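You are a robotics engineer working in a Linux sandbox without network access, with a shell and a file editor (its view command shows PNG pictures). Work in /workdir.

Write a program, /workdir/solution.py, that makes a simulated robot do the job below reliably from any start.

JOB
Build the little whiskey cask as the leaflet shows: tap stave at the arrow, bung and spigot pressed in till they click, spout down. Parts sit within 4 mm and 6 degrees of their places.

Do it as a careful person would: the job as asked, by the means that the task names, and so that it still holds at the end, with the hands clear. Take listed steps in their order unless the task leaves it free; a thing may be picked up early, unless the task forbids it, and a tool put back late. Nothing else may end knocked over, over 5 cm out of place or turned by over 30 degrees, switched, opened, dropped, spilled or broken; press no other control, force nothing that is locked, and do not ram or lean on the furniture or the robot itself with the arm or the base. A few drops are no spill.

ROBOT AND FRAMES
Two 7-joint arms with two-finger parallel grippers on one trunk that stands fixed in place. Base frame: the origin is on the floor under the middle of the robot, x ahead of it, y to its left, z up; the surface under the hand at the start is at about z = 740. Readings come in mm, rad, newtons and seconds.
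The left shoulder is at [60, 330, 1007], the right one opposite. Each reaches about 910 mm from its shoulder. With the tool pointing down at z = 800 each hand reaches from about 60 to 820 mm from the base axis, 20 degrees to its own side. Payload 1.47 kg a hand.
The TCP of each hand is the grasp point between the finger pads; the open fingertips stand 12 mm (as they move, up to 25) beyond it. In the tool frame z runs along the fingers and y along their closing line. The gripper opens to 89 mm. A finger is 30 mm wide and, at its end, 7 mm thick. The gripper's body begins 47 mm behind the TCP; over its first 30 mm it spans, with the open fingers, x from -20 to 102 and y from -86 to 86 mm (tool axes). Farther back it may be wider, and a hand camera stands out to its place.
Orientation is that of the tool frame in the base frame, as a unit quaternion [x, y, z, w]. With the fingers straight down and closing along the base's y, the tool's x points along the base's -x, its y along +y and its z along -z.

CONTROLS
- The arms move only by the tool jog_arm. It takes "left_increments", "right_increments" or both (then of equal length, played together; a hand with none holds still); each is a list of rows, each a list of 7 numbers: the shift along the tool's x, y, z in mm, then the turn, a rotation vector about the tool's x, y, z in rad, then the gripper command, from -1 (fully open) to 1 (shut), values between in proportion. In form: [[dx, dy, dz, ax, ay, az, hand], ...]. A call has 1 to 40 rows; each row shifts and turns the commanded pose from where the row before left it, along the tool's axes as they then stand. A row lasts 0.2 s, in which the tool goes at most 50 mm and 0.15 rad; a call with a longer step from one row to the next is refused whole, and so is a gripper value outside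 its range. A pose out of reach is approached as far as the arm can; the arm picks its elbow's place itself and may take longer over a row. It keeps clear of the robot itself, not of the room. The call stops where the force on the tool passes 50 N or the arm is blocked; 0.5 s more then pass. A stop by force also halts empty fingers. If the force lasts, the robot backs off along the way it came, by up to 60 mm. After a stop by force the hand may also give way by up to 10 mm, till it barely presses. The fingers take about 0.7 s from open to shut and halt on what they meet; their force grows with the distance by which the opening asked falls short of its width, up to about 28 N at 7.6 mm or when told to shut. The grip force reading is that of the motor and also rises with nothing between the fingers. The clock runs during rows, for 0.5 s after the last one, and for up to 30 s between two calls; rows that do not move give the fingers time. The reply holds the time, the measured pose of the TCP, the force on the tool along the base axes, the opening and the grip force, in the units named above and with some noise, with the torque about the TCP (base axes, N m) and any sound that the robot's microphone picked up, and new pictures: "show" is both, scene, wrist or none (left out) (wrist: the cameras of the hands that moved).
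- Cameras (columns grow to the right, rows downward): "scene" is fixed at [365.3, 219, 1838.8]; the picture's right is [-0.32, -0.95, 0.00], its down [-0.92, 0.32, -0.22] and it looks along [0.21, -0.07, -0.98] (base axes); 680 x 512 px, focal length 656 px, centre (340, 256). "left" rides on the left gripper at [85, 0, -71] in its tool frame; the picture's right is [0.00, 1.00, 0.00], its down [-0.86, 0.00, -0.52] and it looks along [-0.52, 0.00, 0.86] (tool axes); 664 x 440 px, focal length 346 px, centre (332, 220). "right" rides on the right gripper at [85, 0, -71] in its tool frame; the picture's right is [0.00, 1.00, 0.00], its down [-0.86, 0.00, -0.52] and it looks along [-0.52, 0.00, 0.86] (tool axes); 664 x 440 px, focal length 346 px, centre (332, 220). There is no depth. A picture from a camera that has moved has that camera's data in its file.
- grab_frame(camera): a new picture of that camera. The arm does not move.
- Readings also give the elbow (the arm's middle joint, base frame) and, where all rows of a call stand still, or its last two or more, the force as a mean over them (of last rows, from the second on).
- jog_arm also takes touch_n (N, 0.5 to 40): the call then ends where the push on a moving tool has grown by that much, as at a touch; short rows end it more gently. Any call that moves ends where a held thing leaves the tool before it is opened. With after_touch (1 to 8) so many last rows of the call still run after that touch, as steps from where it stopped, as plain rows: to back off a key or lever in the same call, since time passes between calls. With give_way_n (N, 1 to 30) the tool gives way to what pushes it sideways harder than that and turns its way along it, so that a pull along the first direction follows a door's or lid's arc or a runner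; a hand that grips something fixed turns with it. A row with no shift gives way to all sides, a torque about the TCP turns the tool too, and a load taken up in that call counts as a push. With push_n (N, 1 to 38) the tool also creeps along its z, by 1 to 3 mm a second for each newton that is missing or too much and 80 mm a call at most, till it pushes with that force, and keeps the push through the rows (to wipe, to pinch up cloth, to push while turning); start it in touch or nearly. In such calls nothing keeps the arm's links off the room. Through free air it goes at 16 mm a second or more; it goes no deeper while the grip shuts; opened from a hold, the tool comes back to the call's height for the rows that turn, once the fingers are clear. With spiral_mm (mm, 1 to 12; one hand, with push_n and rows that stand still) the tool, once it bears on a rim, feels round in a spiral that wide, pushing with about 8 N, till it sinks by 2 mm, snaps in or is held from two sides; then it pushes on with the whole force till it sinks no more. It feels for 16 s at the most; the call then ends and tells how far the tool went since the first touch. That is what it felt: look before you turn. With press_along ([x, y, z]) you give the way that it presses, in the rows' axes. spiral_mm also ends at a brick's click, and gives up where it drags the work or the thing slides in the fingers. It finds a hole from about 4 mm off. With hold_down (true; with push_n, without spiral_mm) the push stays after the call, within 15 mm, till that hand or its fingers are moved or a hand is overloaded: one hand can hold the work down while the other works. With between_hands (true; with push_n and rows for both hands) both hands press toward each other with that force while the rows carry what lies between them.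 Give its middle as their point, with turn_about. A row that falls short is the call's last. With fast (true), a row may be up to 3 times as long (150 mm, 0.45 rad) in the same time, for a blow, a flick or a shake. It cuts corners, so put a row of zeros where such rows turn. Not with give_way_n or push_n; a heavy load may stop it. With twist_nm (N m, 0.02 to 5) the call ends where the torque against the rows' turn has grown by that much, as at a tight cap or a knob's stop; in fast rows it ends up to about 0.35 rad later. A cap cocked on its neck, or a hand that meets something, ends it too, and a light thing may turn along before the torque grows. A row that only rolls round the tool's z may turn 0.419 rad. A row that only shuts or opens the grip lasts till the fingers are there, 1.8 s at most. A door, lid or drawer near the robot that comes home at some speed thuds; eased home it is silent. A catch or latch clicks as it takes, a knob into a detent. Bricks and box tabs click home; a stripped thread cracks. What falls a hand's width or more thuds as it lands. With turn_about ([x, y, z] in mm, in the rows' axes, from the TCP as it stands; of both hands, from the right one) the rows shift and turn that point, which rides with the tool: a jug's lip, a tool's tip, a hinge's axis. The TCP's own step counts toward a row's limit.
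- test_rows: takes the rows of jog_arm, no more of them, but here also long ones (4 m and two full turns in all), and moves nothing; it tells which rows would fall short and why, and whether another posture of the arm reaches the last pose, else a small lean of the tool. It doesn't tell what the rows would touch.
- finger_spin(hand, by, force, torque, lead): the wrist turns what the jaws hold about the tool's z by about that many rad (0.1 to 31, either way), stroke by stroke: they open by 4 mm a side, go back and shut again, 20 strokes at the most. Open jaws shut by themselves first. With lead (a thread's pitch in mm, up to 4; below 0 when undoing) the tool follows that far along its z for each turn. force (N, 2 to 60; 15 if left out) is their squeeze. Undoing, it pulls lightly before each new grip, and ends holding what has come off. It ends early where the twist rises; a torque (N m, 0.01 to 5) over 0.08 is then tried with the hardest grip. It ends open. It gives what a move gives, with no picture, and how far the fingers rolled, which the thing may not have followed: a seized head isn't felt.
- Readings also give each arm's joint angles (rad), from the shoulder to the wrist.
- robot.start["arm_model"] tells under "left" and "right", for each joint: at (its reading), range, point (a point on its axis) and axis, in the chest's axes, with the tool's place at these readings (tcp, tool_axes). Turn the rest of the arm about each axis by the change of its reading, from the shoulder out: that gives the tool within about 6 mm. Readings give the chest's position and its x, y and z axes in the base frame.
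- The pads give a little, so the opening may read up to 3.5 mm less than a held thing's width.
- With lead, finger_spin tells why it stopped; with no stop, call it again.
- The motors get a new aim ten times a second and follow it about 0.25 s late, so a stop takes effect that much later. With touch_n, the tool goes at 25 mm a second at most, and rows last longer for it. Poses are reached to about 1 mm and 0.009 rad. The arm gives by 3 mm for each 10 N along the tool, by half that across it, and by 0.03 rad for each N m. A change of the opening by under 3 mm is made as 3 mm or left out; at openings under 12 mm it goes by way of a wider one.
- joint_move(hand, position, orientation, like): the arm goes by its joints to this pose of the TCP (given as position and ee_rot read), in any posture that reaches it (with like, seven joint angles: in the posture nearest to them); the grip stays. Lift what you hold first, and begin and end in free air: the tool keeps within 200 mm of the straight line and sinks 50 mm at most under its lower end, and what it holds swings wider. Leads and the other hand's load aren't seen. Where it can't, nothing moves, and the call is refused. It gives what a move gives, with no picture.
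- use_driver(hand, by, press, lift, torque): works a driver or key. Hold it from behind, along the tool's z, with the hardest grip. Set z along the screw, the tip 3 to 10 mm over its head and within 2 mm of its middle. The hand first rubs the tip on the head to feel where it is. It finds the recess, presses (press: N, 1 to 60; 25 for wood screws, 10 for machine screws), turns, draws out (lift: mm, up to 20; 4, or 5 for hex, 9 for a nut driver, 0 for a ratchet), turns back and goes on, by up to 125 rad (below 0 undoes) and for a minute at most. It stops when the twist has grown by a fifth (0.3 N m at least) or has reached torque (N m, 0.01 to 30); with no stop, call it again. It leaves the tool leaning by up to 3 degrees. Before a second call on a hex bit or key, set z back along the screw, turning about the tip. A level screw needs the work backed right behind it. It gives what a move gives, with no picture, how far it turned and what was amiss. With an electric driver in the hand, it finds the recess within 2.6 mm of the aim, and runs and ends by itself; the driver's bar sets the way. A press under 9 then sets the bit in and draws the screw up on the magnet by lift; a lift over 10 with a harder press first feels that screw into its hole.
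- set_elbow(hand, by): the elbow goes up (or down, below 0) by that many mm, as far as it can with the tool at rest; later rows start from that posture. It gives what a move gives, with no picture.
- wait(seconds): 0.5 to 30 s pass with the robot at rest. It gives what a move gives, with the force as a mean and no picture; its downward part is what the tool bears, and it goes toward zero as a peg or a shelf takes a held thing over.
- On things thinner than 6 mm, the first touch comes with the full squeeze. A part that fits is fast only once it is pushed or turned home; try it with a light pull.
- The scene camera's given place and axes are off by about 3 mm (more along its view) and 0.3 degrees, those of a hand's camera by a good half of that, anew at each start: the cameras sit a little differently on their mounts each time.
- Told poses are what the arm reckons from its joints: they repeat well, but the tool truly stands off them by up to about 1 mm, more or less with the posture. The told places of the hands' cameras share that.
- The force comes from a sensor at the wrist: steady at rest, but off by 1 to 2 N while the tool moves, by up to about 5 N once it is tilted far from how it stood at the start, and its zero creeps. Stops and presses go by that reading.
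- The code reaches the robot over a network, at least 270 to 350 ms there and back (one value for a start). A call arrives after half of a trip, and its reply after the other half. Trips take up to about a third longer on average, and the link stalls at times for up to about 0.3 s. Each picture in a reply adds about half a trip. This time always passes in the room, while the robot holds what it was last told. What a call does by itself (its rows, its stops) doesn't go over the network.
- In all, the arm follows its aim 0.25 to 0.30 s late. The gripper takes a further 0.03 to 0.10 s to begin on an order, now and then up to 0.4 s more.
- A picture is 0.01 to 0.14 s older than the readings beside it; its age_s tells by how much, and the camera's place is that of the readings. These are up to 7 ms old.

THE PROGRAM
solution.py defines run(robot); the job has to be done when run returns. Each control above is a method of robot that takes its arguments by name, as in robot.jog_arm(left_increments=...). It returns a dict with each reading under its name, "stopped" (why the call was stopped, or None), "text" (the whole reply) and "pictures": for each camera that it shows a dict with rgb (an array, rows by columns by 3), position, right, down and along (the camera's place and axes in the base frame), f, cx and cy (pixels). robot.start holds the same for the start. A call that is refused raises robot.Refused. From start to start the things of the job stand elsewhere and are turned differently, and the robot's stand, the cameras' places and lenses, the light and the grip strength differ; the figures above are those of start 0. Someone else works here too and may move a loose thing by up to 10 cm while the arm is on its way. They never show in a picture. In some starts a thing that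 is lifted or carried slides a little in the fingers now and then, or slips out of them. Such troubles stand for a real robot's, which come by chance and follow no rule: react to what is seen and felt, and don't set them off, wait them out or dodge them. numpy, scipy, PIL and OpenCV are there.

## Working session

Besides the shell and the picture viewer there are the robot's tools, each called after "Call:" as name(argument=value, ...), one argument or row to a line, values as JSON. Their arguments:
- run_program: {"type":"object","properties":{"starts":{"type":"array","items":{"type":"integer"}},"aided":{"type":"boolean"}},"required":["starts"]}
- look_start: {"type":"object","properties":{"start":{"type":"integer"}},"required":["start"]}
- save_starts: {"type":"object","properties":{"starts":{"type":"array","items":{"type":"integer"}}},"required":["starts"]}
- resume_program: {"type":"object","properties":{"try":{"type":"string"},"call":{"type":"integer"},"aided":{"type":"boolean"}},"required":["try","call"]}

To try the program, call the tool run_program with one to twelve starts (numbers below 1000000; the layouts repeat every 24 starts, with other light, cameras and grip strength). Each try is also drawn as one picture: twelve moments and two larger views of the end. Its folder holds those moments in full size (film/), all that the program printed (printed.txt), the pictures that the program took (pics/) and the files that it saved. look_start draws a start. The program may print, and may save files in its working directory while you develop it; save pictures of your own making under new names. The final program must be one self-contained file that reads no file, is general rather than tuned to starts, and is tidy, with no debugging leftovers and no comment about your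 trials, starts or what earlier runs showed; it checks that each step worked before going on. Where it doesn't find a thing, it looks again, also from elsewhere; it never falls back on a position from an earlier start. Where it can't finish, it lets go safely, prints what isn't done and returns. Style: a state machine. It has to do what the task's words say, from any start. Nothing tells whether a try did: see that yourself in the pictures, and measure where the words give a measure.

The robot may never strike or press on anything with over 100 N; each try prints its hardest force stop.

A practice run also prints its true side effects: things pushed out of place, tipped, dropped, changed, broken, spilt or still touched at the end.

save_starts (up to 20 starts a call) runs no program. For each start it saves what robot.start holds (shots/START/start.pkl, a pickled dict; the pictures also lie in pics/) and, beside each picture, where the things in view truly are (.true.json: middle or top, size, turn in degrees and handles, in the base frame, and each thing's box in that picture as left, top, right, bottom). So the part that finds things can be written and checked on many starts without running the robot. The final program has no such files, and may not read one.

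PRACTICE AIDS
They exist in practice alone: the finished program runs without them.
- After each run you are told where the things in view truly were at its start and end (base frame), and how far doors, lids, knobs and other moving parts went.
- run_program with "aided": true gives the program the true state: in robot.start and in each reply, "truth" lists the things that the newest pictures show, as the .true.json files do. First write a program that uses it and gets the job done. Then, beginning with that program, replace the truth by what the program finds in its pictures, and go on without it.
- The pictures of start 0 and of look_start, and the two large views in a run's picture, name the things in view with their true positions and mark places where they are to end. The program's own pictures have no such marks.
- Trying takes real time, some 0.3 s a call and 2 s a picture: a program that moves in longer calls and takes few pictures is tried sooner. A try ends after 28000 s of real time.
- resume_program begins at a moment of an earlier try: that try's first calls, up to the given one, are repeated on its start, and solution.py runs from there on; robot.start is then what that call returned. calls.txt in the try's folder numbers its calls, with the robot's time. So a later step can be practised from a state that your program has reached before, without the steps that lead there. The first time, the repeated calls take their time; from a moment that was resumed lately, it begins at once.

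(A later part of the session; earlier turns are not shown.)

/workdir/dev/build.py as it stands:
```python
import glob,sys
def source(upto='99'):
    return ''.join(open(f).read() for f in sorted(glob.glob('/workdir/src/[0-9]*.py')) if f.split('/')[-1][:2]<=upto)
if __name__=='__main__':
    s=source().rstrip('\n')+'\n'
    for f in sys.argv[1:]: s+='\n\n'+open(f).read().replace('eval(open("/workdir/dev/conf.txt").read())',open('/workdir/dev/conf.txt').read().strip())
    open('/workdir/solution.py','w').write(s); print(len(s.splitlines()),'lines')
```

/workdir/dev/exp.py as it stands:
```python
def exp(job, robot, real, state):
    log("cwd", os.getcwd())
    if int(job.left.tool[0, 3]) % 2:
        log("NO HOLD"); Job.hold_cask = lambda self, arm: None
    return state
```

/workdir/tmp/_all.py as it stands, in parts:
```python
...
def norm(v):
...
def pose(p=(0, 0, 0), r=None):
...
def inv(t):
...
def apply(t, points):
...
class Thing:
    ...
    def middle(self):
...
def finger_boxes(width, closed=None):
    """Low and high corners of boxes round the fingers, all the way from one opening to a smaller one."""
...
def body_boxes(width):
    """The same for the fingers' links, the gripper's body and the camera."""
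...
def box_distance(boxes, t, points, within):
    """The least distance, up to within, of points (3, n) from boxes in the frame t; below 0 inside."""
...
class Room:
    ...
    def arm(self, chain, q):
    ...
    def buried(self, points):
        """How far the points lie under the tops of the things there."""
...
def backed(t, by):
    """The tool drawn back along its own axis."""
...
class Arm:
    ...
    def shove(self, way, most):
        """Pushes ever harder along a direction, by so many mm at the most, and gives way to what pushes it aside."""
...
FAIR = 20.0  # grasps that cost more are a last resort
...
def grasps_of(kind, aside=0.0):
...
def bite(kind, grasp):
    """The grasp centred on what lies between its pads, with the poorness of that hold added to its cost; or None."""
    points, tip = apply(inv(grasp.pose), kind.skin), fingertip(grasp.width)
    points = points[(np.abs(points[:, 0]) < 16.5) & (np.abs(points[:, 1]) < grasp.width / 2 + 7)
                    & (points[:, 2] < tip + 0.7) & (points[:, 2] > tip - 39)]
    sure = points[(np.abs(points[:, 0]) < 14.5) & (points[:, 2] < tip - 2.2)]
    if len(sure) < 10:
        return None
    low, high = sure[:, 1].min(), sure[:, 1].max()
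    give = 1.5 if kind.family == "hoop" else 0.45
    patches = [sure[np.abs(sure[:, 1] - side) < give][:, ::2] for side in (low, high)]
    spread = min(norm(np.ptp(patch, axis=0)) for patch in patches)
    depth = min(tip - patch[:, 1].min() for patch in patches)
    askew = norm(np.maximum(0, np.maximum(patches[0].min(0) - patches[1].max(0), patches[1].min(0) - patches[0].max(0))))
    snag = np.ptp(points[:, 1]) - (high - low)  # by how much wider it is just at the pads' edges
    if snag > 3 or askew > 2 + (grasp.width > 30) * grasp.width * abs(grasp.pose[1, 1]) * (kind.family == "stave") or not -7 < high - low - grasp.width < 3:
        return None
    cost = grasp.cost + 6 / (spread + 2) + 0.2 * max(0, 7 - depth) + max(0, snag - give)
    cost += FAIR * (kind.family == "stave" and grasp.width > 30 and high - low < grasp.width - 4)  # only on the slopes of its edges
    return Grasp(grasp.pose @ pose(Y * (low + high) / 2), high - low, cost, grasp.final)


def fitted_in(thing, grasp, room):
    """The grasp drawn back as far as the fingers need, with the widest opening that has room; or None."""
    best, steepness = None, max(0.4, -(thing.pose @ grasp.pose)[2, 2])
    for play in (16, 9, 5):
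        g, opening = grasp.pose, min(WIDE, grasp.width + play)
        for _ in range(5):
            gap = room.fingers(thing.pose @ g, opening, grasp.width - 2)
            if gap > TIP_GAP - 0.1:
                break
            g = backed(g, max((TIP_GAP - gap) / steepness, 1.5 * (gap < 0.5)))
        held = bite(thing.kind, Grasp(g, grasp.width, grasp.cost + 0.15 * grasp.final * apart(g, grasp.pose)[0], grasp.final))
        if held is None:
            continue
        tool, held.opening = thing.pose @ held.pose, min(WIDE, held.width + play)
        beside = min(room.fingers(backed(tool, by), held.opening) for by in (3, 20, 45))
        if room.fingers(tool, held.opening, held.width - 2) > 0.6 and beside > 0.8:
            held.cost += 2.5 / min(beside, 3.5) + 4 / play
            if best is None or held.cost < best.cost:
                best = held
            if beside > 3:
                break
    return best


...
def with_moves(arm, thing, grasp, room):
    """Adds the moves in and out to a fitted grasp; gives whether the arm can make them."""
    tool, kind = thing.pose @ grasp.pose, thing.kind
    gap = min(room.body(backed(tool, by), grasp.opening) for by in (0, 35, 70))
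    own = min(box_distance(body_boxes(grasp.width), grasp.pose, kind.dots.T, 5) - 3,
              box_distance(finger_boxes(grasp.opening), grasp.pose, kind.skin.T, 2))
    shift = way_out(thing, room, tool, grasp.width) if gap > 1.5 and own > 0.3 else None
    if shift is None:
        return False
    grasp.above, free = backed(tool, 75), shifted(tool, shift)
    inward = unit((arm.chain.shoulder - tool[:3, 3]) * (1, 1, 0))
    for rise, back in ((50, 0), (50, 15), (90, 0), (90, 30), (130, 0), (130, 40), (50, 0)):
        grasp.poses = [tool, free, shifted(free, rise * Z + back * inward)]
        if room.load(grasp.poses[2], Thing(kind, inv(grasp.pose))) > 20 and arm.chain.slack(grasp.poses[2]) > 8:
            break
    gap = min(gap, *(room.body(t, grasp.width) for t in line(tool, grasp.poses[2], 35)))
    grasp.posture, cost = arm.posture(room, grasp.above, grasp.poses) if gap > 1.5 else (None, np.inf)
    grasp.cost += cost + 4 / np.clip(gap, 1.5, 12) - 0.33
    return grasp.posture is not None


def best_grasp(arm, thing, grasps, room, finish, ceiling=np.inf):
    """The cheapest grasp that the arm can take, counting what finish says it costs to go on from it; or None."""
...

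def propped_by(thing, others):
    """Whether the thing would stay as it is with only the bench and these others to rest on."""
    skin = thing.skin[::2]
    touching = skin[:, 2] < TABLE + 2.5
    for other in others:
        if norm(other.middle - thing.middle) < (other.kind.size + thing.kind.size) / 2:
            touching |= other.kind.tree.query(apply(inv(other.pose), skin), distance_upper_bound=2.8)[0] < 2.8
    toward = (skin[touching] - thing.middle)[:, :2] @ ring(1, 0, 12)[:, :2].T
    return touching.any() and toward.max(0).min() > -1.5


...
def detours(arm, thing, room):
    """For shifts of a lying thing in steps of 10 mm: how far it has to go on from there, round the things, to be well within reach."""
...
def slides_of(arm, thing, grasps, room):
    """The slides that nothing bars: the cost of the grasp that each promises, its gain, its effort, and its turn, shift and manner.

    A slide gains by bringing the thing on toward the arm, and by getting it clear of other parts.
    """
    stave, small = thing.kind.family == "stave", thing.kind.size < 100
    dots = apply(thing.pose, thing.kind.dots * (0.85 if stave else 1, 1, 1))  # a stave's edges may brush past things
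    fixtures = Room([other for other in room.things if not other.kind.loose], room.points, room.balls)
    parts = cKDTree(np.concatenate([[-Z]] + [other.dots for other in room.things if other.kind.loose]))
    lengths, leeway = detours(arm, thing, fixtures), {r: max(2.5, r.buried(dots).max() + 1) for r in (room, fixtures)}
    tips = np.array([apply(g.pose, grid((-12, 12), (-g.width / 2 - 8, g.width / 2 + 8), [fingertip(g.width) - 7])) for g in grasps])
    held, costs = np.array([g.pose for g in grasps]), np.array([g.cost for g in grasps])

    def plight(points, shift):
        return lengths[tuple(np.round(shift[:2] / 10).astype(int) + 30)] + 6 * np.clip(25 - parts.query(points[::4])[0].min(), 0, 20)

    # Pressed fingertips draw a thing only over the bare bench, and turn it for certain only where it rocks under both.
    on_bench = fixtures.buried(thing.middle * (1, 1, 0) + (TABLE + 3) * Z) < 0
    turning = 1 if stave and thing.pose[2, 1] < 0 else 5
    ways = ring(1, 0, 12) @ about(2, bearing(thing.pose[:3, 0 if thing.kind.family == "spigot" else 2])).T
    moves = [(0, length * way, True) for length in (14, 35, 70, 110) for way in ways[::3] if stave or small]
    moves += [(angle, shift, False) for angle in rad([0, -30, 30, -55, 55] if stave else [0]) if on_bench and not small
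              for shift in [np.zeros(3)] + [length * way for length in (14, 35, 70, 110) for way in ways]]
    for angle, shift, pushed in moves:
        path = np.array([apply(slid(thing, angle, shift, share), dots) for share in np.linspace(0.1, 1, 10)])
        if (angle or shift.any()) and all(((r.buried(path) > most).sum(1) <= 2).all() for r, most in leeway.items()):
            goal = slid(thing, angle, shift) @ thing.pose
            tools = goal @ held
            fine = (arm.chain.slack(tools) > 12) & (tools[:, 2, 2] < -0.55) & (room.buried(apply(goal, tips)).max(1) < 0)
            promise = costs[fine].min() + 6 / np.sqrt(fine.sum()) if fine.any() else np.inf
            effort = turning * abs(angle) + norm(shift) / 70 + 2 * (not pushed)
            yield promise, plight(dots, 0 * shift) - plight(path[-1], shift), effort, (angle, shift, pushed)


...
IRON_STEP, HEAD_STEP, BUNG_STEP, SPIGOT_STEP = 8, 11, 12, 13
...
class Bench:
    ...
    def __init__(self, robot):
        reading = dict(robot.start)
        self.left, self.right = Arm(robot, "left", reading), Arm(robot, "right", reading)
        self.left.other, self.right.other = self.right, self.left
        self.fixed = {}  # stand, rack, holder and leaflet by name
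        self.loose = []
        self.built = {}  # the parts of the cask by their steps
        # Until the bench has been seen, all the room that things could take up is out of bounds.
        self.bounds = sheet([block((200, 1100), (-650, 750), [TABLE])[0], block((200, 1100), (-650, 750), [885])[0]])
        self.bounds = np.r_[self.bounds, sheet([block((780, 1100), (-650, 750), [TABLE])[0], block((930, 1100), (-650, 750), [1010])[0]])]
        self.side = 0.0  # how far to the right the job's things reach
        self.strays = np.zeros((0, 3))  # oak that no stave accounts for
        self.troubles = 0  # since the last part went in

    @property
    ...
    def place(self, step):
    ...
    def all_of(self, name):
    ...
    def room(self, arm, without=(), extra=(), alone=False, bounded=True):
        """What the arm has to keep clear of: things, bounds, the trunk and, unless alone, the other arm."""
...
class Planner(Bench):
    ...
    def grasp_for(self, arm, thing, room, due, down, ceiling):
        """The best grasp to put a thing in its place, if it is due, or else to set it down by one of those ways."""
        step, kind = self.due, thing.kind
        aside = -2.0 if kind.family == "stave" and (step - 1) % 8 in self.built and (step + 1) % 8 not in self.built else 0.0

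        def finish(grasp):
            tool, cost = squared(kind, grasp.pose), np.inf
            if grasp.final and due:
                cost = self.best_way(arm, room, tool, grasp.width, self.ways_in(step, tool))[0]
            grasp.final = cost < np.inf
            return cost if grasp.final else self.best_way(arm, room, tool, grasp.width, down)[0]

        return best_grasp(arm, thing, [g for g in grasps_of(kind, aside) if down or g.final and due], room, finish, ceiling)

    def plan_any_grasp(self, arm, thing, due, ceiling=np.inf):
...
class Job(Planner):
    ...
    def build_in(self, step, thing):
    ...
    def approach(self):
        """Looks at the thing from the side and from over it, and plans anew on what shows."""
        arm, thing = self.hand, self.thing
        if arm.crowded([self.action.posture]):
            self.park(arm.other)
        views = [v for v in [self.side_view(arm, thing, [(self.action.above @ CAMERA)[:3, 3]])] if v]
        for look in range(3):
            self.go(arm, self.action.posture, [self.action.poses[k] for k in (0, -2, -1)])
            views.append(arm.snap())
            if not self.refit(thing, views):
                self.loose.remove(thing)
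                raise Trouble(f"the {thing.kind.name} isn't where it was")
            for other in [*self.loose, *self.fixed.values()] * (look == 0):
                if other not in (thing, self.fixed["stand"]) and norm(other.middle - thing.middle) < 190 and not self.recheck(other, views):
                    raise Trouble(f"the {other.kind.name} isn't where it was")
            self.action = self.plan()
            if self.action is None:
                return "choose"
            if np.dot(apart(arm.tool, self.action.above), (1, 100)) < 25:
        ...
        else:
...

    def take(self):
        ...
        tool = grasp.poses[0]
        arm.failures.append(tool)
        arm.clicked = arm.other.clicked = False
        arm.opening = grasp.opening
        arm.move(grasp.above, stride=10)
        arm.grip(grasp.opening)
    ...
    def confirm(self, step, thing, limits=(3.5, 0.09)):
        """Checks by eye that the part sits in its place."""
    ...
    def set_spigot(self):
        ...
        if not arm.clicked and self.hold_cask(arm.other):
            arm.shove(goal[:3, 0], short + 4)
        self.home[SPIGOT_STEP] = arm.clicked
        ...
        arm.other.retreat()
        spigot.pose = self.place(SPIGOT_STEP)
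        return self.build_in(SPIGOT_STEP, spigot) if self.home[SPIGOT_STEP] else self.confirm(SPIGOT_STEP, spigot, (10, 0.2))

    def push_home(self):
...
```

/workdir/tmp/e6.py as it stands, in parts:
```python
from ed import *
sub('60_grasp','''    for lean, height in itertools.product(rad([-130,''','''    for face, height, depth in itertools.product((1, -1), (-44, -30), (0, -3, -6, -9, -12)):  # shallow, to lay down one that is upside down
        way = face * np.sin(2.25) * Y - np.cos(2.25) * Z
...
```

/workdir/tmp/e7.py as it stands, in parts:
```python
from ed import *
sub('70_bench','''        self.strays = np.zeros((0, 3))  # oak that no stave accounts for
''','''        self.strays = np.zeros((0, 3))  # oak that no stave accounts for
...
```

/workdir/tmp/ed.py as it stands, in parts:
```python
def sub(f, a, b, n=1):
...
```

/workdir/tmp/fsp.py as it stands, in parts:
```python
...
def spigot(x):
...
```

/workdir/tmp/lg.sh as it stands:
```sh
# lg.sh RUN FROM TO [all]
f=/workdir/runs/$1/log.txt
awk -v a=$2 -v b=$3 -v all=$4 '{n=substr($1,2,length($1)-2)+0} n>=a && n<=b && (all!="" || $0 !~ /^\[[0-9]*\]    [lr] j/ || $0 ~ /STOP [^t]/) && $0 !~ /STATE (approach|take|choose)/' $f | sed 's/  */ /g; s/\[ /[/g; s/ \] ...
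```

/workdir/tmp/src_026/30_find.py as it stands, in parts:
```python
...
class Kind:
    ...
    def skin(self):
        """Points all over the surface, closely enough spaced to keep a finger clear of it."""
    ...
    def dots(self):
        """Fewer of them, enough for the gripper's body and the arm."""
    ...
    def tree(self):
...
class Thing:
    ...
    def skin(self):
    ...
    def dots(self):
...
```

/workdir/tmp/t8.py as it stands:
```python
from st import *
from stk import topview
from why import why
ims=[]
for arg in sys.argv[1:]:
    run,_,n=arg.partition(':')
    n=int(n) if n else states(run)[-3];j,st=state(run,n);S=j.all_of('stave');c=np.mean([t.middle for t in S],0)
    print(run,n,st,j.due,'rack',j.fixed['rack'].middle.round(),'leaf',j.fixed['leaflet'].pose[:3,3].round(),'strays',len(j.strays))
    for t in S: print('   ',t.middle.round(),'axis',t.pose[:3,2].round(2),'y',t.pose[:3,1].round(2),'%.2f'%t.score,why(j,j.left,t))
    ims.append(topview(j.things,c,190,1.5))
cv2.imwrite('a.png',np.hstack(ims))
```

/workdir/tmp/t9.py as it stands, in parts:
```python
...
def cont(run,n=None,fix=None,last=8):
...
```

```bash
cd /workdir; W=190 bash tmp/lg.sh 026_start429 690 835 | grep -E "TAKE|PRINT|grip|refit" | head -30; echo; W=170 bash tmp/lg.sh 026_start427 790 832 all | head -70
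```

```text
[690] refit head True 0.55 [597.9 47.6 895.1] tilt 1.0 [-1.6 0.6 -0.3 -0.9 -0.5 -1.] ERR [-1.1 0.6 -0.9]
[697] refit bung True 0.68 [736.9 1.3 751.7] tilt 88.9 [-1.1 -1.6 0.2 -0.4 -0.8 0.9] ERR [-2.1 -1.7 -0.3]
[697] TAKE left bung [737. 1. 752.] tilt 89 cost 12.4 final 0 width 19.1 open 28.1 at [14.3 24.7 -3.9] way [-0.47 -0.81 0.34] down 36
[704] PRINT take: the bung isn't between the fingers as it should be
[738] refit bung True 0.67 [739.6 -5.6 751.6] tilt 89.7 [-0.5 -1.7 0.1 0.2 0.4 1.2] ERR [-2.4 -1.6 -0.4]
[738] TAKE left bung [740. -6. 752.] tilt 90 cost 15.2 final 0 width 19.1 open 28.1 at [14.3 24.7 -3.9] way [-0.47 -0.81 0.34] down 36
[746] PRINT take: the bung isn't between the fingers as it should be
[778] refit bung True 0.68 [741.2 -13.4 751.8] tilt 91.1 [1.6 -7.7 0.2 0.6 1.3 0.1] ERR [-1.8 -1.4 -0.2]
[783] refit bung True 0.71 [741.1 -13.6 751.6] tilt 90.1 [-0.1 -0.3 -0.2 -0.4 -0.9 0.5] ERR [-1.9 -1.6 -0.4]
[783] TAKE left bung [741. -14. 752.] tilt 90 cost 12.3 final 0 width 19.1 open 28.1 at [-14.2 24.6 -3.9] way [0.47 -0.81 0.34] down 35
[791] PRINT take: the bung isn't between the fingers as it should be
[824] refit bung True 0.65 [751.1 -5.7 751.6] tilt 89.0 [-0. -0.8 -0.2 -1. -1.3 -0.4] ERR [-0.9 -1.7 -0.4]
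[824] TAKE left bung [751. -6. 752.] tilt 89 cost 7.3 final 0 width 23.2 open 39.2 at [6.2 22.9 -2.1] way [-0.24 -0.91 0.34] down 26

[790] l jog_ 1 [490.9 59. 828.5] w 16.1 F [-1.6 -0.4 -1.1] t 1311.4
[791] l jog_ 11 T [499.4 59.5 828.8] w 16.1 F [-1.8 -0.5 -0.5] t 1313.6 STOP touch
[791] feel left 12.6
[792] l jog_ 2 [490.8 59.7 829.8] w 16.1 F [-1.3 -0.4 -0.4] t 1315.0
[793] l jog_ 1 [490.8 58.4 829.9] w 16.1 F [-1.8 -0.3 -1.2] t 1316.1
[794] l jog_ 1 [490.5 59.8 829.2] w 16.1 F [-1.7 -0.2 -1.1] t 1317.1
[795] l jog_ 11 T [501. 59.6 829.3] w 16.1 F [-2.1 -0.1 -0.6] t 1319.3 STOP touch
[795] feel left 11.0
[796] r jog_ 1 [502.2 -154.3 951.7] w 0.0 F [0.4 0.1 -0.2] t 1321.0
[796] poke right [604. 60. 949.] along [0. 0. -1.] way [-0. -0. -1.]
[797] r join 0 [581. 42.8 1048.5] w 0.0 F [-0.2 0.4 -0.2] t 1325.7
[798] r join 0 [603.7 59.4 979.3] w 0.0 F [0.2 -0.1 -0.3] t 1327.7
[799] r jog_ 3 [603.9 59.5 958.8] w 0.0 F [-0.3 0.1 -0.1] t 1329.1
[800] r jog_ 1 [603.9 60.5 957.5] w 0.0 F [0.1 0. -0.1] t 1331.0
[801] r jog_ 1 [603.9 60.3 957.5] w 0.0 F [-0.2 0.2 -0.1] t 1332.0
[802] r jog_ 12 T [604. 60.3 949.6] w 0.0 F [-0.1 0. 0.6] t 1334.4 STOP touch
[802] feel left 9.9
[803] r jog_ 4 [604.4 60.5 949.4] w 0.0 F [-3.1 -1.4 11.5] t 1336.1
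[804] r jog_ 4 [604.6 60.9 949.2] w 0.0 F [-4.2 -3.1 21.6] t 1337.8
[805] r jog_ 4 [605.5 61.5 949.3] w 0.0 F [-6.2 -4.6 32.1] t 1339.4
[805] hold right True
[806] l jog_ 1 [502.5 59.7 830.2] w 16.1 F [-1.6 -0.2 -1.1] t 1340.5
[807] l jog_ 1 [505. 59.4 829.6] w 16.1 F [-2.3 0.8 0.5] t 1342.3
[808] l jog_ 1 [506.8 59.7 829.6] w 16.1 F [-2.3 0. 0.5] t 1343.3
[809] l jog_ 1 [508.1 59.5 829.6] w 16.1 F [-2.1 0.3 -0.4] t 1344.4
[810] l jog_ 1 [510.8 59.8 829.9] w 16.1 F [-1.6 -0.1 -0.8] t 1345.6
[811] l jog_ 1 [512.1 59.7 829.8] w 16.1 F [-1.7 -0.2 -0.7] t 1346.7
[812] l jog_ 1 [513.8 59.9 829.7] w 16.1 F [-3.6 0.3 0.9] t 1347.7
[813] l jog_ 1 [514. 60. 829.8] w 16.1 F [-7.1 0.4 1.2] t 1348.8
[814] l jog_ 1 [514.2 59.9 829.9] w 16.1 F [-11.2 1.4 2.8] t 1349.8
[815] l jog_ 1 [514.4 60. 830.1] w 16.1 F [-14.6 0.9 3.] t 1350.9
[816] l jog_ 1 [514.6 60. 830.2] w 16.1 F [-16.2 0.9 1.6] t 1352.0
[817] l jog_ 1 [514.9 60.1 830.4] w 16.1 F [-19.3 0.9 1.7] t 1353.0
[818] l jog_ 1 [515.1 59.7 830.3] w 16.1 F [-22.8 2.2 2.7] t 1354.1
[819] l jog_ 1 [515.3 59.8 830.5] w 16.1 F [-24.1 0.4 2.1] t 1355.2
[820] l jog_ 1 [516. 60. 831.1] w 16.1 F [-26.9 0.8 2.4] t 1356.2
[821] l jog_ 1 [515.4 60.7 831.7] w 16.1 F [-10.6 -3.3 -4.3] t 1357.3
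[822] l jog_ 1 [515.2 60.7 831.4] w 16.1 F [-7. -1.8 -3.5] t 1358.3
[823] l jog_ 1 [515. 61. 831.3] w 16.1 F [-2.7 -2.6 -5.] t 1359.4
[824] l jog_ 1 [515. 60.9 831.2] w 16.1 F [-4.4 -0.7 -2.3] t 1360.5
[825] l jog_ 1 [516.2 60.3 832.5] w 25.2 F [-1.6 -0.4 -0.4] t 1361.7
[826] l jog_ 5 [495.9 61.2 877.7] w 25.2 F [-1.7 -0.7 -0.6] t 1363.6
[827] r jog_ 3 [602.1 58.3 949.9] w 0.0 F [0. -0.1 -0.2] t 1365.1
[828] r jog_ 3 [603.8 59.4 980.3] w 0.0 F [-0.2 -0.1 -0.4] t 1366.5
[830] refit spigot True 0.53 [535. 59.5 790.9] tilt 4.1 [-1.3 -0.3 -15.9 -0.9 4. -0.1] ERR [0. -1.5 -15.1]
[830] refit spigot True 0.53 [535. 59.5 790.9] tilt 4.1 [-1.3 -0.3 -15.9 -0.9 4. -0.1] ERR [0. -1.5 -15.1]
[830] CONFIRM 13 BAD ERR [1.4 -1.2 0.4] stand ERR [-1.7 -0.2 -0.2]
[830] PRINT set_spigot: the spigot isn't in its place
[830] STATE recover built 13 real 1894
[830] STATE survey built 13 real 1894
[831] l join 0 [498.5 61. 912.2] w 25.2 F [-1.8 -1. -0.6] t 1369.3
[832] l join 0 [498.1 61.2 929.7] w 25.2 F [-1.4 -0.5 -0.6] t 1370.7
[832] PRINT survey: joint_move was refused: it found no way there; nothing moved
[832] STATE recover built 13 real 1897
[832] STATE survey built 13 real 1897
```

```bash
cd /workdir; grep -n "^def \|^class \|^[A-Z_]* = " src/30_find.py src/20_view.py | cut -c1-170; awk '/^def refined/,/^class Hull/' src/30_find.py | head -70; awk '/^def fit\(/,/^def calibrate/' src/20_view.py | head -60
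```

```text
src/30_find.py:3:ANY = (-9, 9)
src/30_find.py:4:OAK = ((0.055, 0.5), (-0.08, 9), ANY)
src/30_find.py:5:PALE_OAK = ((0.035, 0.25), (-0.1, 0.25), ANY)
src/30_find.py:6:GREY = ((-9, -0.06), (-9, -0.15), (-9, 1.6))
src/30_find.py:7:UMBER = ((-0.11, 0.14), (-9, -0.07), (-9, 1.6))
src/30_find.py:8:PAPER = ((-9, -0.04), (-9, -0.1), (0.6, 9))
src/30_find.py:9:IRON = ((-9, 0.08), (-9, 0.15), ANY, (-9, 0.8))
src/30_find.py:10:COPPER = ((0.15, 9), (0.03, 9), ANY)
src/30_find.py:11:BRASS = ((-0.1, 0.3), (0.22, 9), ANY)
src/30_find.py:12:BOSS_BRASS = ((-0.1, 0.3), (0.4, 9), ANY)
src/30_find.py:13:LABEL = ((-0.2, 0.3), (0.12, 9), ANY)
src/30_find.py:14:WALNUT = ((0.04, 0.4), (-9, -0.02), ANY)
src/30_find.py:15:QUARTERS = [turn(2, k * np.pi / 2) for k in range(4)]
src/30_find.py:18:class Kind:
src/30_find.py:49:class Thing:
src/30_find.py:81:def surface_points(quads, spacing):
src/30_find.py:90:def thinned(points, cell):
src/30_find.py:94:def quads_of(things):
src/30_find.py:98:def hoop_kind(name, radius, colour):
src/30_find.py:103:def stave_kind(name, shape):
src/30_find.py:110:KINDS = {kind.name: kind for kind in (
src/30_find.py:140:class Hull:
src/30_find.py:197:def seed_poses(kind, hull, random, count):
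src/30_find.py:216:def merit(kind, p, r, views):
src/30_find.py:244:def best_apart(p, scores, cell, each, most):
src/30_find.py:254:def likely_poses(kind, views, hull, random, most):
src/30_find.py:282:def gap(kind, a, b):
src/30_find.py:287:def colour_share(colour, points, views, screens):
src/30_find.py:297:def refined(kind, t, views, screens, slack=None, axes=np.eye(3), tint=0.0):
src/30_find.py:309:def settled(kind, t, views, screens, tint=0.0):
src/30_find.py:327:def overlap(a, b):
src/30_find.py:333:def find(kind, views, low, high, known=(), most=1, least=0.5, crowded=False):
src/20_view.py:4:def sample(image, uv):
src/20_view.py:14:def blur(image, sigma):
src/20_view.py:18:def camera_pose(picture):
src/20_view.py:22:class View:
src/20_view.py:166:EDGE = 0.035
src/20_view.py:167:FREE = (30, 30, 30, 0.5, 0.5, 0.5)
src/20_view.py:168:FLAT = (30, 30, 0.02, 1e-4, 1e-4, 0.5)
src/20_view.py:169:IN_HAND = (3, 0.3, 3, 0.04, 0.1, 0.04)
src/20_view.py:170:PINNED = (0.02, 0.02, 0.02, 1e-4, 1e-4, 1e-4)
src/20_view.py:173:def best_step(parts, prior, home, reach):
src/20_view.py:186:def fit(shape, t, views, slack=FREE, reaches=(5, 3, 2, 1.2, 1), screens=None, axes=np.eye(3)):
src/20_view.py:206:def seen_fingers(views, tool):
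src/20_view.py:217:def calibrate(shape, t, views, mount, screens, slack=FLAT, tool=None):
def refined(kind, t, views, screens, slack=None, axes=np.eye(3), tint=0.0):
    """The thing at the pose that a fit from t reaches; its score counts edges and colour, of which tint is granted."""
    views = [v for v in views if v.inside(v.project(apply(t, kind.core))).any()]
    fitted, share, total = fit(kind.shape, t, views, slack or kind.slack, screens=screens, axes=axes)
    thing = Thing(kind, fitted)
    height = apply(fitted, kind.shape.corners)[:, 2].min() - TABLE
    if height > -5:
        thing.score = share * total / (total + 15) * min(1, tint + 1.15 * colour_share(kind.colour, thing.core, views, screens))
        thing.pose = shifted(fitted, -height * Z) if height < 2 and slack is not IN_HAND else fitted
    return thing


def settled(kind, t, views, screens, tint=0.0):
    """The best fit near t, whichever way round; a weak one is tried again from poses around it."""
    best = max((refined(kind, t @ flip, views, screens, tint=tint) for flip in kind.flips), key=lambda thing: thing.score)
    random = np.random.default_rng(0)
    for k in range(12 * kind.loose):
        if best.score > 0.66:
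            break
        jolt = nudged(SAME, random.normal(size=6) * (1.5, 1.5, 1.5, 0.03, 0.03, 0.2))
        thing = refined(kind, best.pose @ kind.flips[k % len(kind.flips)] @ jolt, views, screens, tint=tint)
        if thing.score > best.score:
            best = thing
    if kind.family == "hoop" and best.tilt > np.pi / 2:
        best.pose = best.pose @ pose(kind.box[1, 2] * Z) @ turn(0, np.pi)
    if kind.round and np.sin(best.tilt) > 0.25:
        best.pose = pose(best.pose[:3, 3], frame(best.pose[:3, 2], np.cross(Z, best.pose[:3, 2])))
    return best


def overlap(a, b):
    """Whether two things would take up the same room."""
    filled = ((b.core[:, None] + b.core) / 2)[norm(b.core[:, None] - b.core) < 40]
    return (norm(a.core[:, None] - filled).min(1) < 8).sum() > 2 or norm(a.middle - b.middle) < 9


def find(kind, views, low, high, known=(), most=1, least=0.5, crowded=False):
    """Up to so many things of the kind in a box of space, besides the known things."""
    random = np.random.default_rng(len(known) + len(views))
    hull = Hull(kind, views, low, high, known, crowded)
    found, misses = [], 0
    while len(found) < most and misses < 3 and len(hull.points) > 3:
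        others = list(known) + found
        tried = [refined(kind, t, views, quads_of(others)) for t in likely_poses(kind, views, hull, random, 6 + 2 * (most - len(found)))]
        before = len(found)
        tried.sort(key=lambda thing: -thing.score)
        for thing in tried:
            others = list(known) + found
            if len(found) == most or thing.score < 0.75 * max(least, tried[0].score):
                break
            if not any(overlap(thing, other) for other in others if other.kind.loose):
                thing = settled(kind, thing.pose, views, quads_of(others))
                if thing.score > least and not any(overlap(thing, other) for other in others if other.kind.loose):
                    found.append(thing)
        misses += len(found) == before
        hull.explain(kind, views, list(known) + found)
    return found


def fit(shape, t, views, slack=FREE, reaches=(5, 3, 2, 1.2, 1), screens=None, axes=np.eye(3)):
    """Refines the shape's pose on the views' edges; slack is how far it may stray, along and about the axes.

    Gives the pose, the share of its shown edges that the pictures bear out, and how much of them shows.
    """
    both = np.kron(np.eye(2), axes)
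    prior = both @ np.diag(1 / np.square(slack)) @ both.T
    first, shown, shown_at = t, None, None
    for reach in reaches:
        if shown is None or np.dot(apart(t, shown_at), (1, 40)) > 5:
            shown, shown_at = [v.shown_edges(shape, t, screens) for v in views], t
        pulls = [(v, *v.pulls(shape, t, s, reach)) for v, s in zip(views, shown) if len(s[0])]
        if not pulls:
            return t, 0.0, 0.0
        parts = [(slope, miss, weights, slope[:, :3] @ v.doubt(t[:3, 3])) for v, slope, miss, weights in pulls]
        t = nudged(t, best_step(parts, prior, offset(t, first), reach))
    total = sum(s[1].sum() for s in shown)
    return t, sum(v.agreement(shape, t, s) for v, s in zip(views, shown)) / (total + 1e-6), total


def seen_fingers(views, tool):
    """The shift of the open fingers that suits their edges in the pictures best."""
    def merit(shift):
        return sum(v.agreement(FINGERS, v.told @ pose(shift) @ tool, s) for v, s in zip(views, shown))

    shown, best = [v.shown_edges(FINGERS, v.told @ tool, bare=True) for v in views], np.zeros(3)
    for across, along in ((np.linspace(-3, 3, 13), (-2, 0, 2)), ((-0.3, 0, 0.3), (-0.7, 0, 0.7))):
        best = max(best + grid(across, across, along), key=merit)
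    return inv(tool) @ pose(best) @ tool


def calibrate(shape, t, views, mount, screens, slack=FLAT, tool=None):
```

```bash
cd /workdir; cat > tmp/e27.py <<'E'
from ed import *
sub('60_grasp','''    cost += FAIR * (kind.family == "stave" and grasp.width > 30 and high - low < grasp.width - 4)  # only on the slopes of its edges
''','''    on_slopes = high - low < grasp.width - {"stave": 4 if grasp.width > 30 else 7, "bung": 1.5}.get(kind.family, 7)
    cost += FAIR * on_slopes
''')
sub('60_grasp','held.cost += 2.5 / min(beside, 3.5) + 4 / play','held.cost += 4 / min(beside, 3.5) + 4 / play - 0.43')
sub('60_grasp','''    own = min(box_distance(body_boxes(grasp.width), grasp.pose, kind.dots.T, 5) - 3,
              box_distance(finger_boxes(grasp.opening), grasp.pose, kind.skin.T, 2))
''','''    own = min(box_distance(body_boxes(grasp.width), grasp.pose, kind.dots.T, 7) - 3,
              *(box_distance(finger_boxes(grasp.opening), backed(grasp.pose, by), kind.skin.T, 4) for by in (0, 8, 16)))
''')
sub('60_grasp','grasp.cost += cost + 4 / np.clip(gap, 1.5, 12) - 0.33','grasp.cost += cost + 4 / np.clip(gap, 1.5, 12) + 4 / max(own, 0.3) - 1.33')
sub('60_grasp','''    # Pressed fingertips draw a thing only''','''    def strands(angle, shift):
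        """Whether a part that it touches, and so may take along, could end out of reach."""
        away = norm((touched - arm.chain.shoulder)[:, :2])
        return len(touched) and (angle or (norm((touched + shift - arm.chain.shoulder)[:, :2]) > np.maximum(750, away + 3)).any())

    # Pressed fingertips draw a thing only''')
sub('60_grasp','''    lengths, leeway = detours(''','''    touched = np.reshape([other.middle for other in room.things if other.kind.loose and touches(thing.skin[::2], other, 4).any()], (-1, 3))
    lengths, leeway = detours(''')
sub('60_grasp','''        if (angle or shift.any()) and all(((r.buried(path)''','''        if (angle or shift.any()) and not strands(angle, shift) and all(((r.buried(path)''')
sub('60_grasp','''def propped_by(thing, others):''','''def touches(points, thing, within):
    return thing.kind.tree.query(apply(inv(thing.pose), points), distance_upper_bound=within)[0] < within


def propped_by(thing, others):''')
sub('60_grasp','touching |= other.kind.tree.query(apply(inv(other.pose), skin), distance_upper_bound=2.8)[0] < 2.8','touching |= touches(skin, other, 2.8)')
sub('70_bench','''        self.troubles = 0  # since the last part went in
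''','''        self.balks = []  # the middles of things that the fingers failed to close on
        self.troubles = 0  # since the last part went in
''')
sub('75_plan','''        return best_grasp(arm, thing, [g for g in grasps_of(kind, aside) if down or g.final and due], room, finish, ceiling)
''','''        balked = 6.0 * sum(norm(thing.middle - middle) < 10 for middle in self.balks)
        best = best_grasp(arm, thing, [g for g in grasps_of(kind, aside) if down or g.final and due], room, finish, ceiling - balked)
        if best is not None:
            best.cost += balked
        return best
''')
sub('80_job','''        arm.failures.append(tool)
        arm.clicked = arm.other.clicked = False
''','''        arm.failures.append(tool)
        self.balks.append(thing.middle)
        arm.clicked = arm.other.clicked = False
''')
sub('80_job','''        self.loose.remove(thing)
        arm.held, arm.held_width =''','''        self.balks.pop()
        self.loose.remove(thing)
        arm.held, arm.held_width =''')
sub('80_job','arm.shove(goal[:3, 0], short + 4)','arm.shove(goal[:3, 0], short + 7)')
sub('80_job','''        spigot.pose = self.place(SPIGOT_STEP)
        return self.build_in(SPIGOT_STEP, spigot) if self.home[SPIGOT_STEP] else self.confirm(SPIGOT_STEP, spigot, (10, 0.2))
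''','''        spigot.pose = self.place(SPIGOT_STEP) @ pose(X * min(0, apply(inv(goal), spigot.pose[:3, 3])[0]))
        return self.build_in(SPIGOT_STEP, spigot)
''')
E
cd tmp; python3 e27.py; cd ..; sed -n 18,80p src/30_find.py; sed -n 140,196p src/30_find.py; W=150 bash tmp/lg.sh 026_start426 400 430 | head -20;  W=150 bash tmp/lg.sh 026_start426 795 823 | head -20
```

```text
class Kind:
    """What a thing looks like: its shape, a rough outline for searching, and points of its core with their colour.

    rests are the poses in which it stands on the bench; a loose thing may also lie any other way.
    """

    def __init__(self, name, shape, rough, colour, core, rests=(SAME,), flips=(SAME,), loose=True, cell=4.0):
        self.name, self.shape, self.rough, self.colour = name, shape, rough, colour
        self.core, self.rests, self.flips = np.array(core, np.float32), np.array(rests), flips
        self.loose, self.cell = loose, cell
        self.family = name.split()[-1]
        self.round = self.family in ("hoop", "head", "bung")
        self.slack = FREE if loose else FLAT
        self.box = np.array([shape.corners.min(0), shape.corners.max(0)])
        self.size = norm(self.box[1] - self.box[0])

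    def skin(self):
        """Points all over the surface, closely enough spaced to keep a finger clear of it."""
        return surface_points(self.shape.quads, 2.0 if self.size < 400 else 7.0)

    def dots(self):
        """Fewer of them, enough for the gripper's body and the arm."""
        return thinned(self.skin, 6.0)

    def tree(self):
        return cKDTree(self.skin)


class Thing:
    """A thing of a kind at a pose, with the share of its edges that the pictures bore out."""

    def __init__(self, kind, t, score=0.0):
        self.kind, self.pose, self.score = kind, t, score
        self.laid = False  # whether the robot has laid it down where it is

    @property
    def middle(self):
        return apply(self.pose, self.kind.box.mean(0))

    @property
    def quads(self):
        return self.kind.shape.placed(self.pose)

    @property
    def core(self):
        return apply(self.pose, self.kind.core)

    @property
    def skin(self):
        return apply(self.pose, self.kind.skin)

    @property
    def dots(self):
        return apply(self.pose, self.kind.dots)

    @property
    def tilt(self):
        return np.arccos(np.clip(self.pose[2, 2], -1, 1))


class Hull:
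    """The cells of a box that have the kind's colour in all views in which no known stave hides them."""

    def __init__(self, kind, views, low, high, known=(), crowded=False):
        self.low, self.cell, self.crowded = np.asarray(low, np.float32), kind.cell, crowded
        self.count = np.ceil((np.asarray(high) - low) / self.cell).astype(int) + 1
        self.values, layers = np.zeros(self.count, np.float32), [self.layers(kind, v, known) for v in views]
        for first in range(0, self.count[0], 16):
            index = np.indices((min(16, self.count[0] - first), *self.count[1:]), np.int16).reshape(3, -1).T + np.int16((first, 0, 0))
            doubt, seen = np.zeros((2, len(index)), np.float32)
            for v, image in zip(views, layers):
                cells = self.low + index * np.float32(self.cell)
                values = sample(image, v.project(cells))
                values *= values[:, 2:] * norm(cells - v.eye.astype(np.float32))[:, None] < 1
                keep = doubt + values[:, 0] < 2.5
                index, doubt, seen = index[keep], (doubt + values[:, 0])[keep], (seen + values[:, 1])[keep]
            self.values[tuple(index.T)] = np.exp(-doubt * 3 / np.clip(seen, 1, 4)) * (seen > min(2, len(views)) - 0.5)
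        self.points = (self.low + np.argwhere(self.values > 0.6) * self.cell).astype(np.float32)
        self.explain(kind, views, known)

    @staticmethod
    def layers(kind, view, known):
        """For each pixel: what speaks against the colour, whether it shows the room, and one over the distance of a known stave."""
        misfit = cv2.erode(view.misfit(kind.colour), np.ones((3, 3), np.uint8))
        behind = np.zeros_like(misfit)
        for thing in sorted(known, key=lambda thing: -norm(thing.middle - view.eye)):
            if thing.kind.family == "stave":
                behind[view.mask(thing.quads, 2)] = 1 / (norm(thing.middle - view.eye) + 35)
        return cv2.merge([misfit, view.open, behind])

    def explain(self, kind, views, known):
        """Keeps as points only the cells whose colour the known things don't account for in two views.

        With crowded, it drops only the cells that lie right at the known things.
        """
        if self.crowded:
            tree = cKDTree(np.concatenate([thing.dots for thing in known]))
            self.points = self.points[tree.query(self.points, distance_upper_bound=7)[0] > 6]
            return
        bare = np.zeros(len(self.points))
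        cover = quads_of([thing for thing in known if thing.kind.name not in ("rack", "holder")])
        for v in views:
            own = (v.misfit(kind.colour) < 0.3) & (v.open > 0) & ~v.mask(cover, 3)
            bare += sample(own.astype(np.float32), v.project(self.points))
        self.points = self.points[bare > min(2, len(views)) - 0.5]

    def solid_points(self):
        """The points that lie in a lump of some size."""
        near = cKDTree(self.points).query_ball_point(self.points, 3 * self.cell, return_length=True)
        return self.points[near > 60].astype(float)

    def at(self, points):
        index = np.round((points - self.low) / self.cell).astype(int)
        within = ((index >= 0) & (index < self.count)).all(-1)
        return self.values[tuple(np.clip(index, 0, self.count - 1).T)] * within


[401] refit oak stave False 0.66 [711.7 563.6 760.3] tilt 93.3 [0. 0. 0. 0. 0. 0.] ERR [17.7 10.6 12.3]
[401] PRINT slide: the oak stave didn't slide as it should
[401] STATE recover built 5 real 973
[401] STATE survey built 5 real 973
[425] recheck oak stave False [921. 451. 753.] [0. -0.6 0. -0.4 -0. 0.2]
[425] missing ['oak stave'] strays 4501
[425] stand 0.65 [545. 121. 761.] tilt 0
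[425] rack 0.66 [737. 354. 751.] tilt 0
[425] holder 0.67 [757. 136. 754.] tilt 0
[425] leaflet 0.83 [940. 111. 873.] tilt 0
[425] head 0.74 [758. -254. 754.] tilt 0
[425] iron hoop 0.79 [649. -91. 746.] tilt 0
[425] copper hoop 0.82 [790. -49. 747.] tilt 0
[425] brass hoop 0.80 [463. -105. 747.] tilt 0
[425] spigot 0.71 [757. 161. 774.] tilt 1
[425] bung 0.66 [677. 115. 751.] tilt 89
[425] oak stave 0.66 [853. 431. 759.] tilt 95
[425] oak stave 0.61 [694. 552. 749.] tilt 90
[425] tap stave 0.61 [506. 127. 827.] tilt 0
[425] oak stave 0.61 [517. 89. 827.] tilt 0
[795] refit oak stave True 0.65 [781.4 577.4 748.7] tilt 89.2 [-0.2 -0.5 0.1 1.4 0.7 0.1] ERR [0.4 -0.6 0.7]
[795] recheck oak stave False [952. 508. 750.] [0. 0. 0. 0. 0. 0.]
[795] PRINT approach: the oak stave isn't where it was
[795] STATE recover built 6 real 1863
[795] STATE survey built 6 real 1863
[819] recheck oak stave False [952. 508. 750.] [0. 0. 0. 0. 0. 0.]
[819] missing ['oak stave'] strays 10969
[819] stand 0.65 [545. 121. 761.] tilt 0
[819] rack 0.66 [736. 354. 751.] tilt 0
[819] holder 0.67 [757. 136. 754.] tilt 0
[819] leaflet 0.83 [940. 111. 873.] tilt 0
[819] head 0.74 [758. -254. 754.] tilt 0
[819] iron hoop 0.79 [649. -92. 746.] tilt 0
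[819] copper hoop 0.82 [790. -50. 746.] tilt 0
[819] brass hoop 0.80 [463. -106. 747.] tilt 0
[819] spigot 0.71 [757. 161. 773.] tilt 1
[819] bung 0.66 [677. 115. 751.] tilt 89
[819] oak stave 0.65 [781. 577. 749.] tilt 89
[819] tap stave 0.61 [506. 127. 827.] tilt 0
[819] oak stave 0.61 [517. 89. 827.] tilt 0
```

```bash
cd /workdir; grep -E "^\[(24|36|37|39)\] +(oak|tap) stave" runs/026_start426/log.txt | head -20 | cut -c1-100; grep -E "stave" runs/026_start426/log.txt | grep -E "^\[(36[0-9]|37[0-4]|55[0-9])\] " | grep -v "827\.\]" | cut -c1-150 | head; cd tmp; timeout 200 python3 t8.py 026_start426:517 2>&1 | cut -c1-200 | head -20
```

```text
[36]    oak stave 0.66 [853. 431. 760.] tilt 94
[36]    tap stave 0.69 [652. 423. 808.] tilt 0
[36]    oak stave 0.66 [737. 281. 808.] tilt 0
[36]    oak stave 0.66 [514. 282. 749.] tilt 90
[36]    oak stave 0.67 [489. 367. 749.] tilt 90
[36]    oak stave 0.65 [840. 530. 749.] tilt 90
[36]    oak stave 0.61 [771. 352. 769.] tilt 91
[36]    oak stave 0.52 [921. 451. 753.] tilt 88
[366]    oak stave 0.66 [854. 431. 760.] tilt 94
[366]    oak stave 0.52 [921. 451. 753.] tilt 88
[366]    oak stave 0.66 [764. 438. 762.] tilt 90
[370] refit oak stave True 0.69 [764.2 437.3 761.8] tilt 90.1 [ 0.3 -0.6 -0.6  0.1 -0.6 -0. ] ERR [ 0.2 -0.7 -0.2]
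[372] refit oak stave True 0.70 [764.1 437.3 761.9] tilt 90.7 [-0.   0.   0.  -0.6 -0.1  0.1] ERR [ 0.1 -0.7 -0.1]
[374] refit oak stave True 0.70 [764.1 437.3 761.9] tilt 90.7 [-0.   0.   0.1 -0.1  0.1 -0. ] ERR [ 0.1 -0.7 -0.1]
[374] TAKE left oak stave [764. 437. 762.] tilt 91 cost 2.4 SLIDE push [-26.8 106.7   0.    0.    0.    0. ]
[557] recheck oak stave False [923. 451. 752.] [0. 0. 0. 0. 0. 0.]
[557]    oak stave 0.71 [866. 403. 751.] tilt 83
[557]    oak stave 0.56 [927. 448. 750.] tilt 91
026_start426 517 choose 6 rack [737. 354. 751.] leaf [961. 111. 740.] strays 0
    [853. 431. 760.] axis [ 0.43  0.9  -0.08] y [-0.18 -0.   -0.98] 0.66 ({'reach': 548}, [])
    [923. 451. 752.] axis [-0.99  0.11  0.05] y [ 0.05 -0.01  1.  ] 0.50 ({'reach': 522, 'body': 17, 'fit': 9}, [])
```

```bash
cd /workdir; bash tmp/sm.sh 025_start402 | cut -c1-700; grep -E "TAKE" runs/025_start402/log.txt | grep SLIDE | cut -c1-150; grep -E "TAKE" runs/026_start426/log.txt | grep SLIDE | cut -c1-150
```

```text
== 025_start402
[24] missing ['oak stave'] strays 3321
  [37] missing ['oak stave'] strays 3435
 41:Ltap(651,423 c1) =>0 74:L(735,281 c1) =>1 109:L(488,367 t89 c5)~ 142:L(399,260 c1) =>2 178:L(513,283 t90 c5)~
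  [202] seek oak stave
 211:L(368,198 t89 c4)~ 240:L(399,261 c1) =>3 273:L(770,352 t91 c8)~ 301:L(399,261 t90 c4)~ 331:L(399,260 c1) =>4 363:L(838,530 t91 c12)~ 394:L(399,264 t90 c4)~ 427:L(399,259 c1) =>5 458:L(852,431 t95 c1)S
  [469] slide: the oak stave didn't slide as it should
 498:L(851,507 t102 c12)~ 530:L(399,280 t90 c6)~ 563:L(399,279 c1)
  [572] set_stave: the oak stave slipped out of the left hand
 604:L(451,129 t88 c4)~ 634:L(400,280 c1) =>6 666:L(918,467 t91 c2)S 682:L(812,510 t90 c8)~ 711:L(399,260 t89 c5)~ 742:L(399,261 c1)
  [756] set_stave: the stave met something on its way down
  [771] set_stave: the oak stave doesn't go in
 =>7 796:Riron(649,-91 c1) =>8 830:Rcopper(789,-49 c3) =>9 863:Rbrass(463,-105 c1) =>10 897:Rhead(758,-253 c2) =>11 928:Lbung(676,114 t90 c4) =>12 989:Lspigot(756,161 c2)
  [1051] The cask is built.
  [1051] END done built 14 real 2579
[458] TAKE left oak stave [852. 431. 759.] tilt 95 cost 1.2 SLIDE drag [ -9.6 109.6   0.    0.    0.    0. ]
[666] TAKE left oak stave [918. 467. 750.] tilt 91 cost 2.6 SLIDE drag [-102.1   40.9    0.     0.     0.    30. ]
[374] TAKE left oak stave [764. 437. 762.] tilt 91 cost 2.4 SLIDE push [-26.8 106.7   0.    0.    0.    0. ]
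[388] TAKE left oak stave [752. 507. 760.] tilt 93 cost 0.2 SLIDE drag [-40.7  57.    0.    0.   -0.  -30. ]
[523] TAKE left oak stave [854. 430. 760.] tilt 95 cost 2.1 SLIDE drag [  2.7 -34.9   0.   -0.    0.  -30. ]
[563] TAKE left oak stave [866. 402. 751.] tilt 83 cost 1.0 SLIDE drag [ 26.6 -22.8   0.   -0.   -0.  -30. ]
[612] TAKE left oak stave [874. 401. 750.] tilt 84 cost 1.1 SLIDE drag [ 11.2  -8.4   0.   -0.    0.  -30. ]
[657] TAKE left oak stave [892. 393. 750.] tilt 84 cost 2.8 SLIDE drag [  2.1 -13.8   0.   -0.    0.  -30. ]
[699] TAKE left oak stave [896. 387. 750.] tilt 84 cost 6.0 SLIDE drag [  1.5 -13.9   0.   -0.    0.  -30. ]
[716] TAKE left oak stave [895. 386. 751.] tilt 83 cost 2.6 SLIDE drag [ -8.9 109.6   0.    0.    0.    0. ]
[761] TAKE left oak stave [884. 496. 750.] tilt 84 cost 1.4 SLIDE drag [-39.   58.1   0.    0.    0.    0. ]
[778] TAKE left oak stave [842. 558. 749.] tilt 90 cost 2.3 SLIDE push [-66.9  20.7   0.    0.    0.    0. ]
```

View /workdir/tmp/a.png

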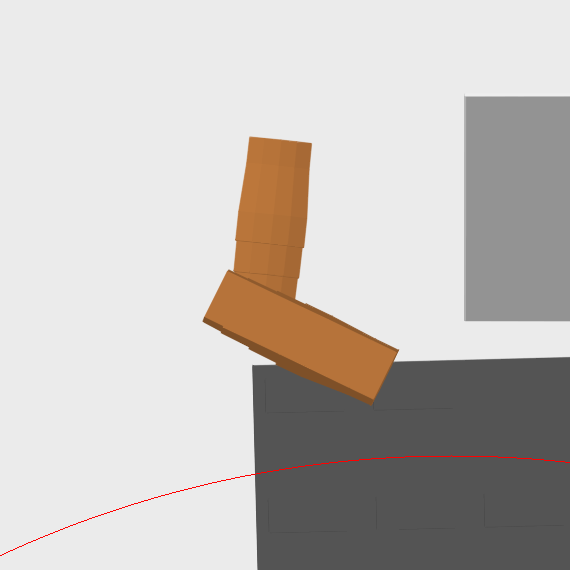

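```bash
cd /workdir; python3 dev/build.py dev/debug.py >/dev/null; cd tmp; cat > t10.py <<'E'
from t9 import *
import sys
for a in sys.argv[1:]:
    r,n=a.split(':');cont(r,int(n))
E
(timeout 550 python3 t10.py 026_start426:517 026_start426:557 026_start426:366 > o1.txt 2>&1 &  timeout 550 python3 t10.py 026_start431:861 025_start402:452 > o2.txt 2>&1; wait); cut -c1-600 o1.txt o2.txt; ls ../runs/025_start402/state04* ../runs/026_start429/state06* ../runs/026_start429/state07*
```

```text
426 D0.8[853, 431]>[-3, 35]/0 ~9.5[851, 466] ~4.8[400, 280] !1.5[400, 280] ~5.0[923, 451] !1.8[400, 280] | built 8 9s
426 D0.9[866, 403]>[-6, -34]/0 D1.0[860, 369]>[23, 27]/30 ~14.9[882, 395] ~4.8[400, 280] !1.7[400, 280] ~9.6[927, 448] ~4.5[400, 280] !1.6[400, 280] | built 8 16s
426 P2.4[764, 438]>[-27, 107]/0 P1.0[737, 545]>[-107, -27]/0 ~9.0[630, 518] !1.5[400, 280] D0.7[854, 431]>[6, -70]/0 ~5.8[921, 451] !2.1[400, 280] D2.3[860, 361]>[1, -14]/30 ~9.0[861, 347] ~4.8[400, 260] !1.6[400, 260] | built 8 34s
431 ~9.9[777, 403] !1.6[400, 260] ~16.9[537, 259] ~4.5[400, 260] !1.7[400, 260] | built 8 14s
Traceback (most recent call last):
  File "/workdir/tmp/t10.py", line 4, in <module>
    r,n=a.split(':');cont(r,int(n))
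                     ~~~~^^^^^^^^^^
  File "/workdir/tmp/t9.py", line 4, in cont
    n=n or states(run)[-3];j,st=state(run,n)
                                ~~~~~^^^^^^^
  File "/workdir/tmp/st.py", line 5, in state
    st,_,d,arms,fixed,loose,built=pickle.load(open('/workdir/runs/%s/state%04d.pkl'%(run,n),'rb'));un=lambda p:Thing(KINDS[p[0]],p[1],p[2])
                                              ~~~~^^^^^^^^^^^^^^^^^^^^^^^^^^^^^^^^^^^^^^^^^^^^^^^
FileNotFoundError: [Errno 2] No such file or directory: '/workdir/runs/025_start402/state0452.pkl'
../runs/025_start402/state0403.pkl
../runs/025_start402/state0421.pkl
../runs/025_start402/state0436.pkl
../runs/025_start402/state0453.pkl
../runs/025_start402/state0469.pkl
../runs/025_start402/state0493.pkl
../runs/026_start429/state0605.pkl
../runs/026_start429/state0621.pkl
../runs/026_start429/state0638.pkl
../runs/026_start429/state0659.pkl
../runs/026_start429/state0673.pkl
../runs/026_start429/state0690.pkl
../runs/026_start429/state0704.pkl
../runs/026_start429/state0706.pkl
../runs/026_start429/state0732.pkl
../runs/026_start429/state0746.pkl
../runs/026_start429/state0748.pkl
../runs/026_start429/state0773.pkl
../runs/026_start429/state0791.pkl
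../runs/026_start429/state0792.pkl
```

```bash
cd /workdir/tmp; cat > t11.py <<'E'
from t9 import *
import sys
def balk(j): j.balks=[t.middle for t in j.all_of('stave') if t.middle[0]<600]
if sys.argv[1]=='a':
    cont('026_start431',861,balk)
    cont('025_start402',453)
else:
    cont('026_start429',690,last=13)
    cont('026_start429',732,last=13)
    cont('026_start429',773,last=13)
E
(timeout 550 python3 t11.py a > o1.txt 2>&1 &  timeout 550 python3 t11.py b > o2.txt 2>&1; wait); cut -c1-600 o1.txt o2.txt
```

```text
431 ~9.9[777, 403] !1.6[400, 260] P0.9[537, 259]>[2, -14]/0 ~10.8[539, 245] ~6.7[400, 260] !1.7[400, 260] | built 8 22s
402 D1.2[852, 431]>[-9, 110]/0 D1.3[843, 540]>[-35, -3]/0 ~9.2[808, 537] ~4.8[400, 260] !1.5[400, 260] [choose: no oak stave can be taken] | built 7 14s
429 R~5.9[738, 3] !3.3[400, 100] | built 13 3s
429 R~5.9[740, -4] !3.3[400, 100] | built 13 4s
429 R~5.9[740, -6] !3.3[400, 100] | built 13 4s
```

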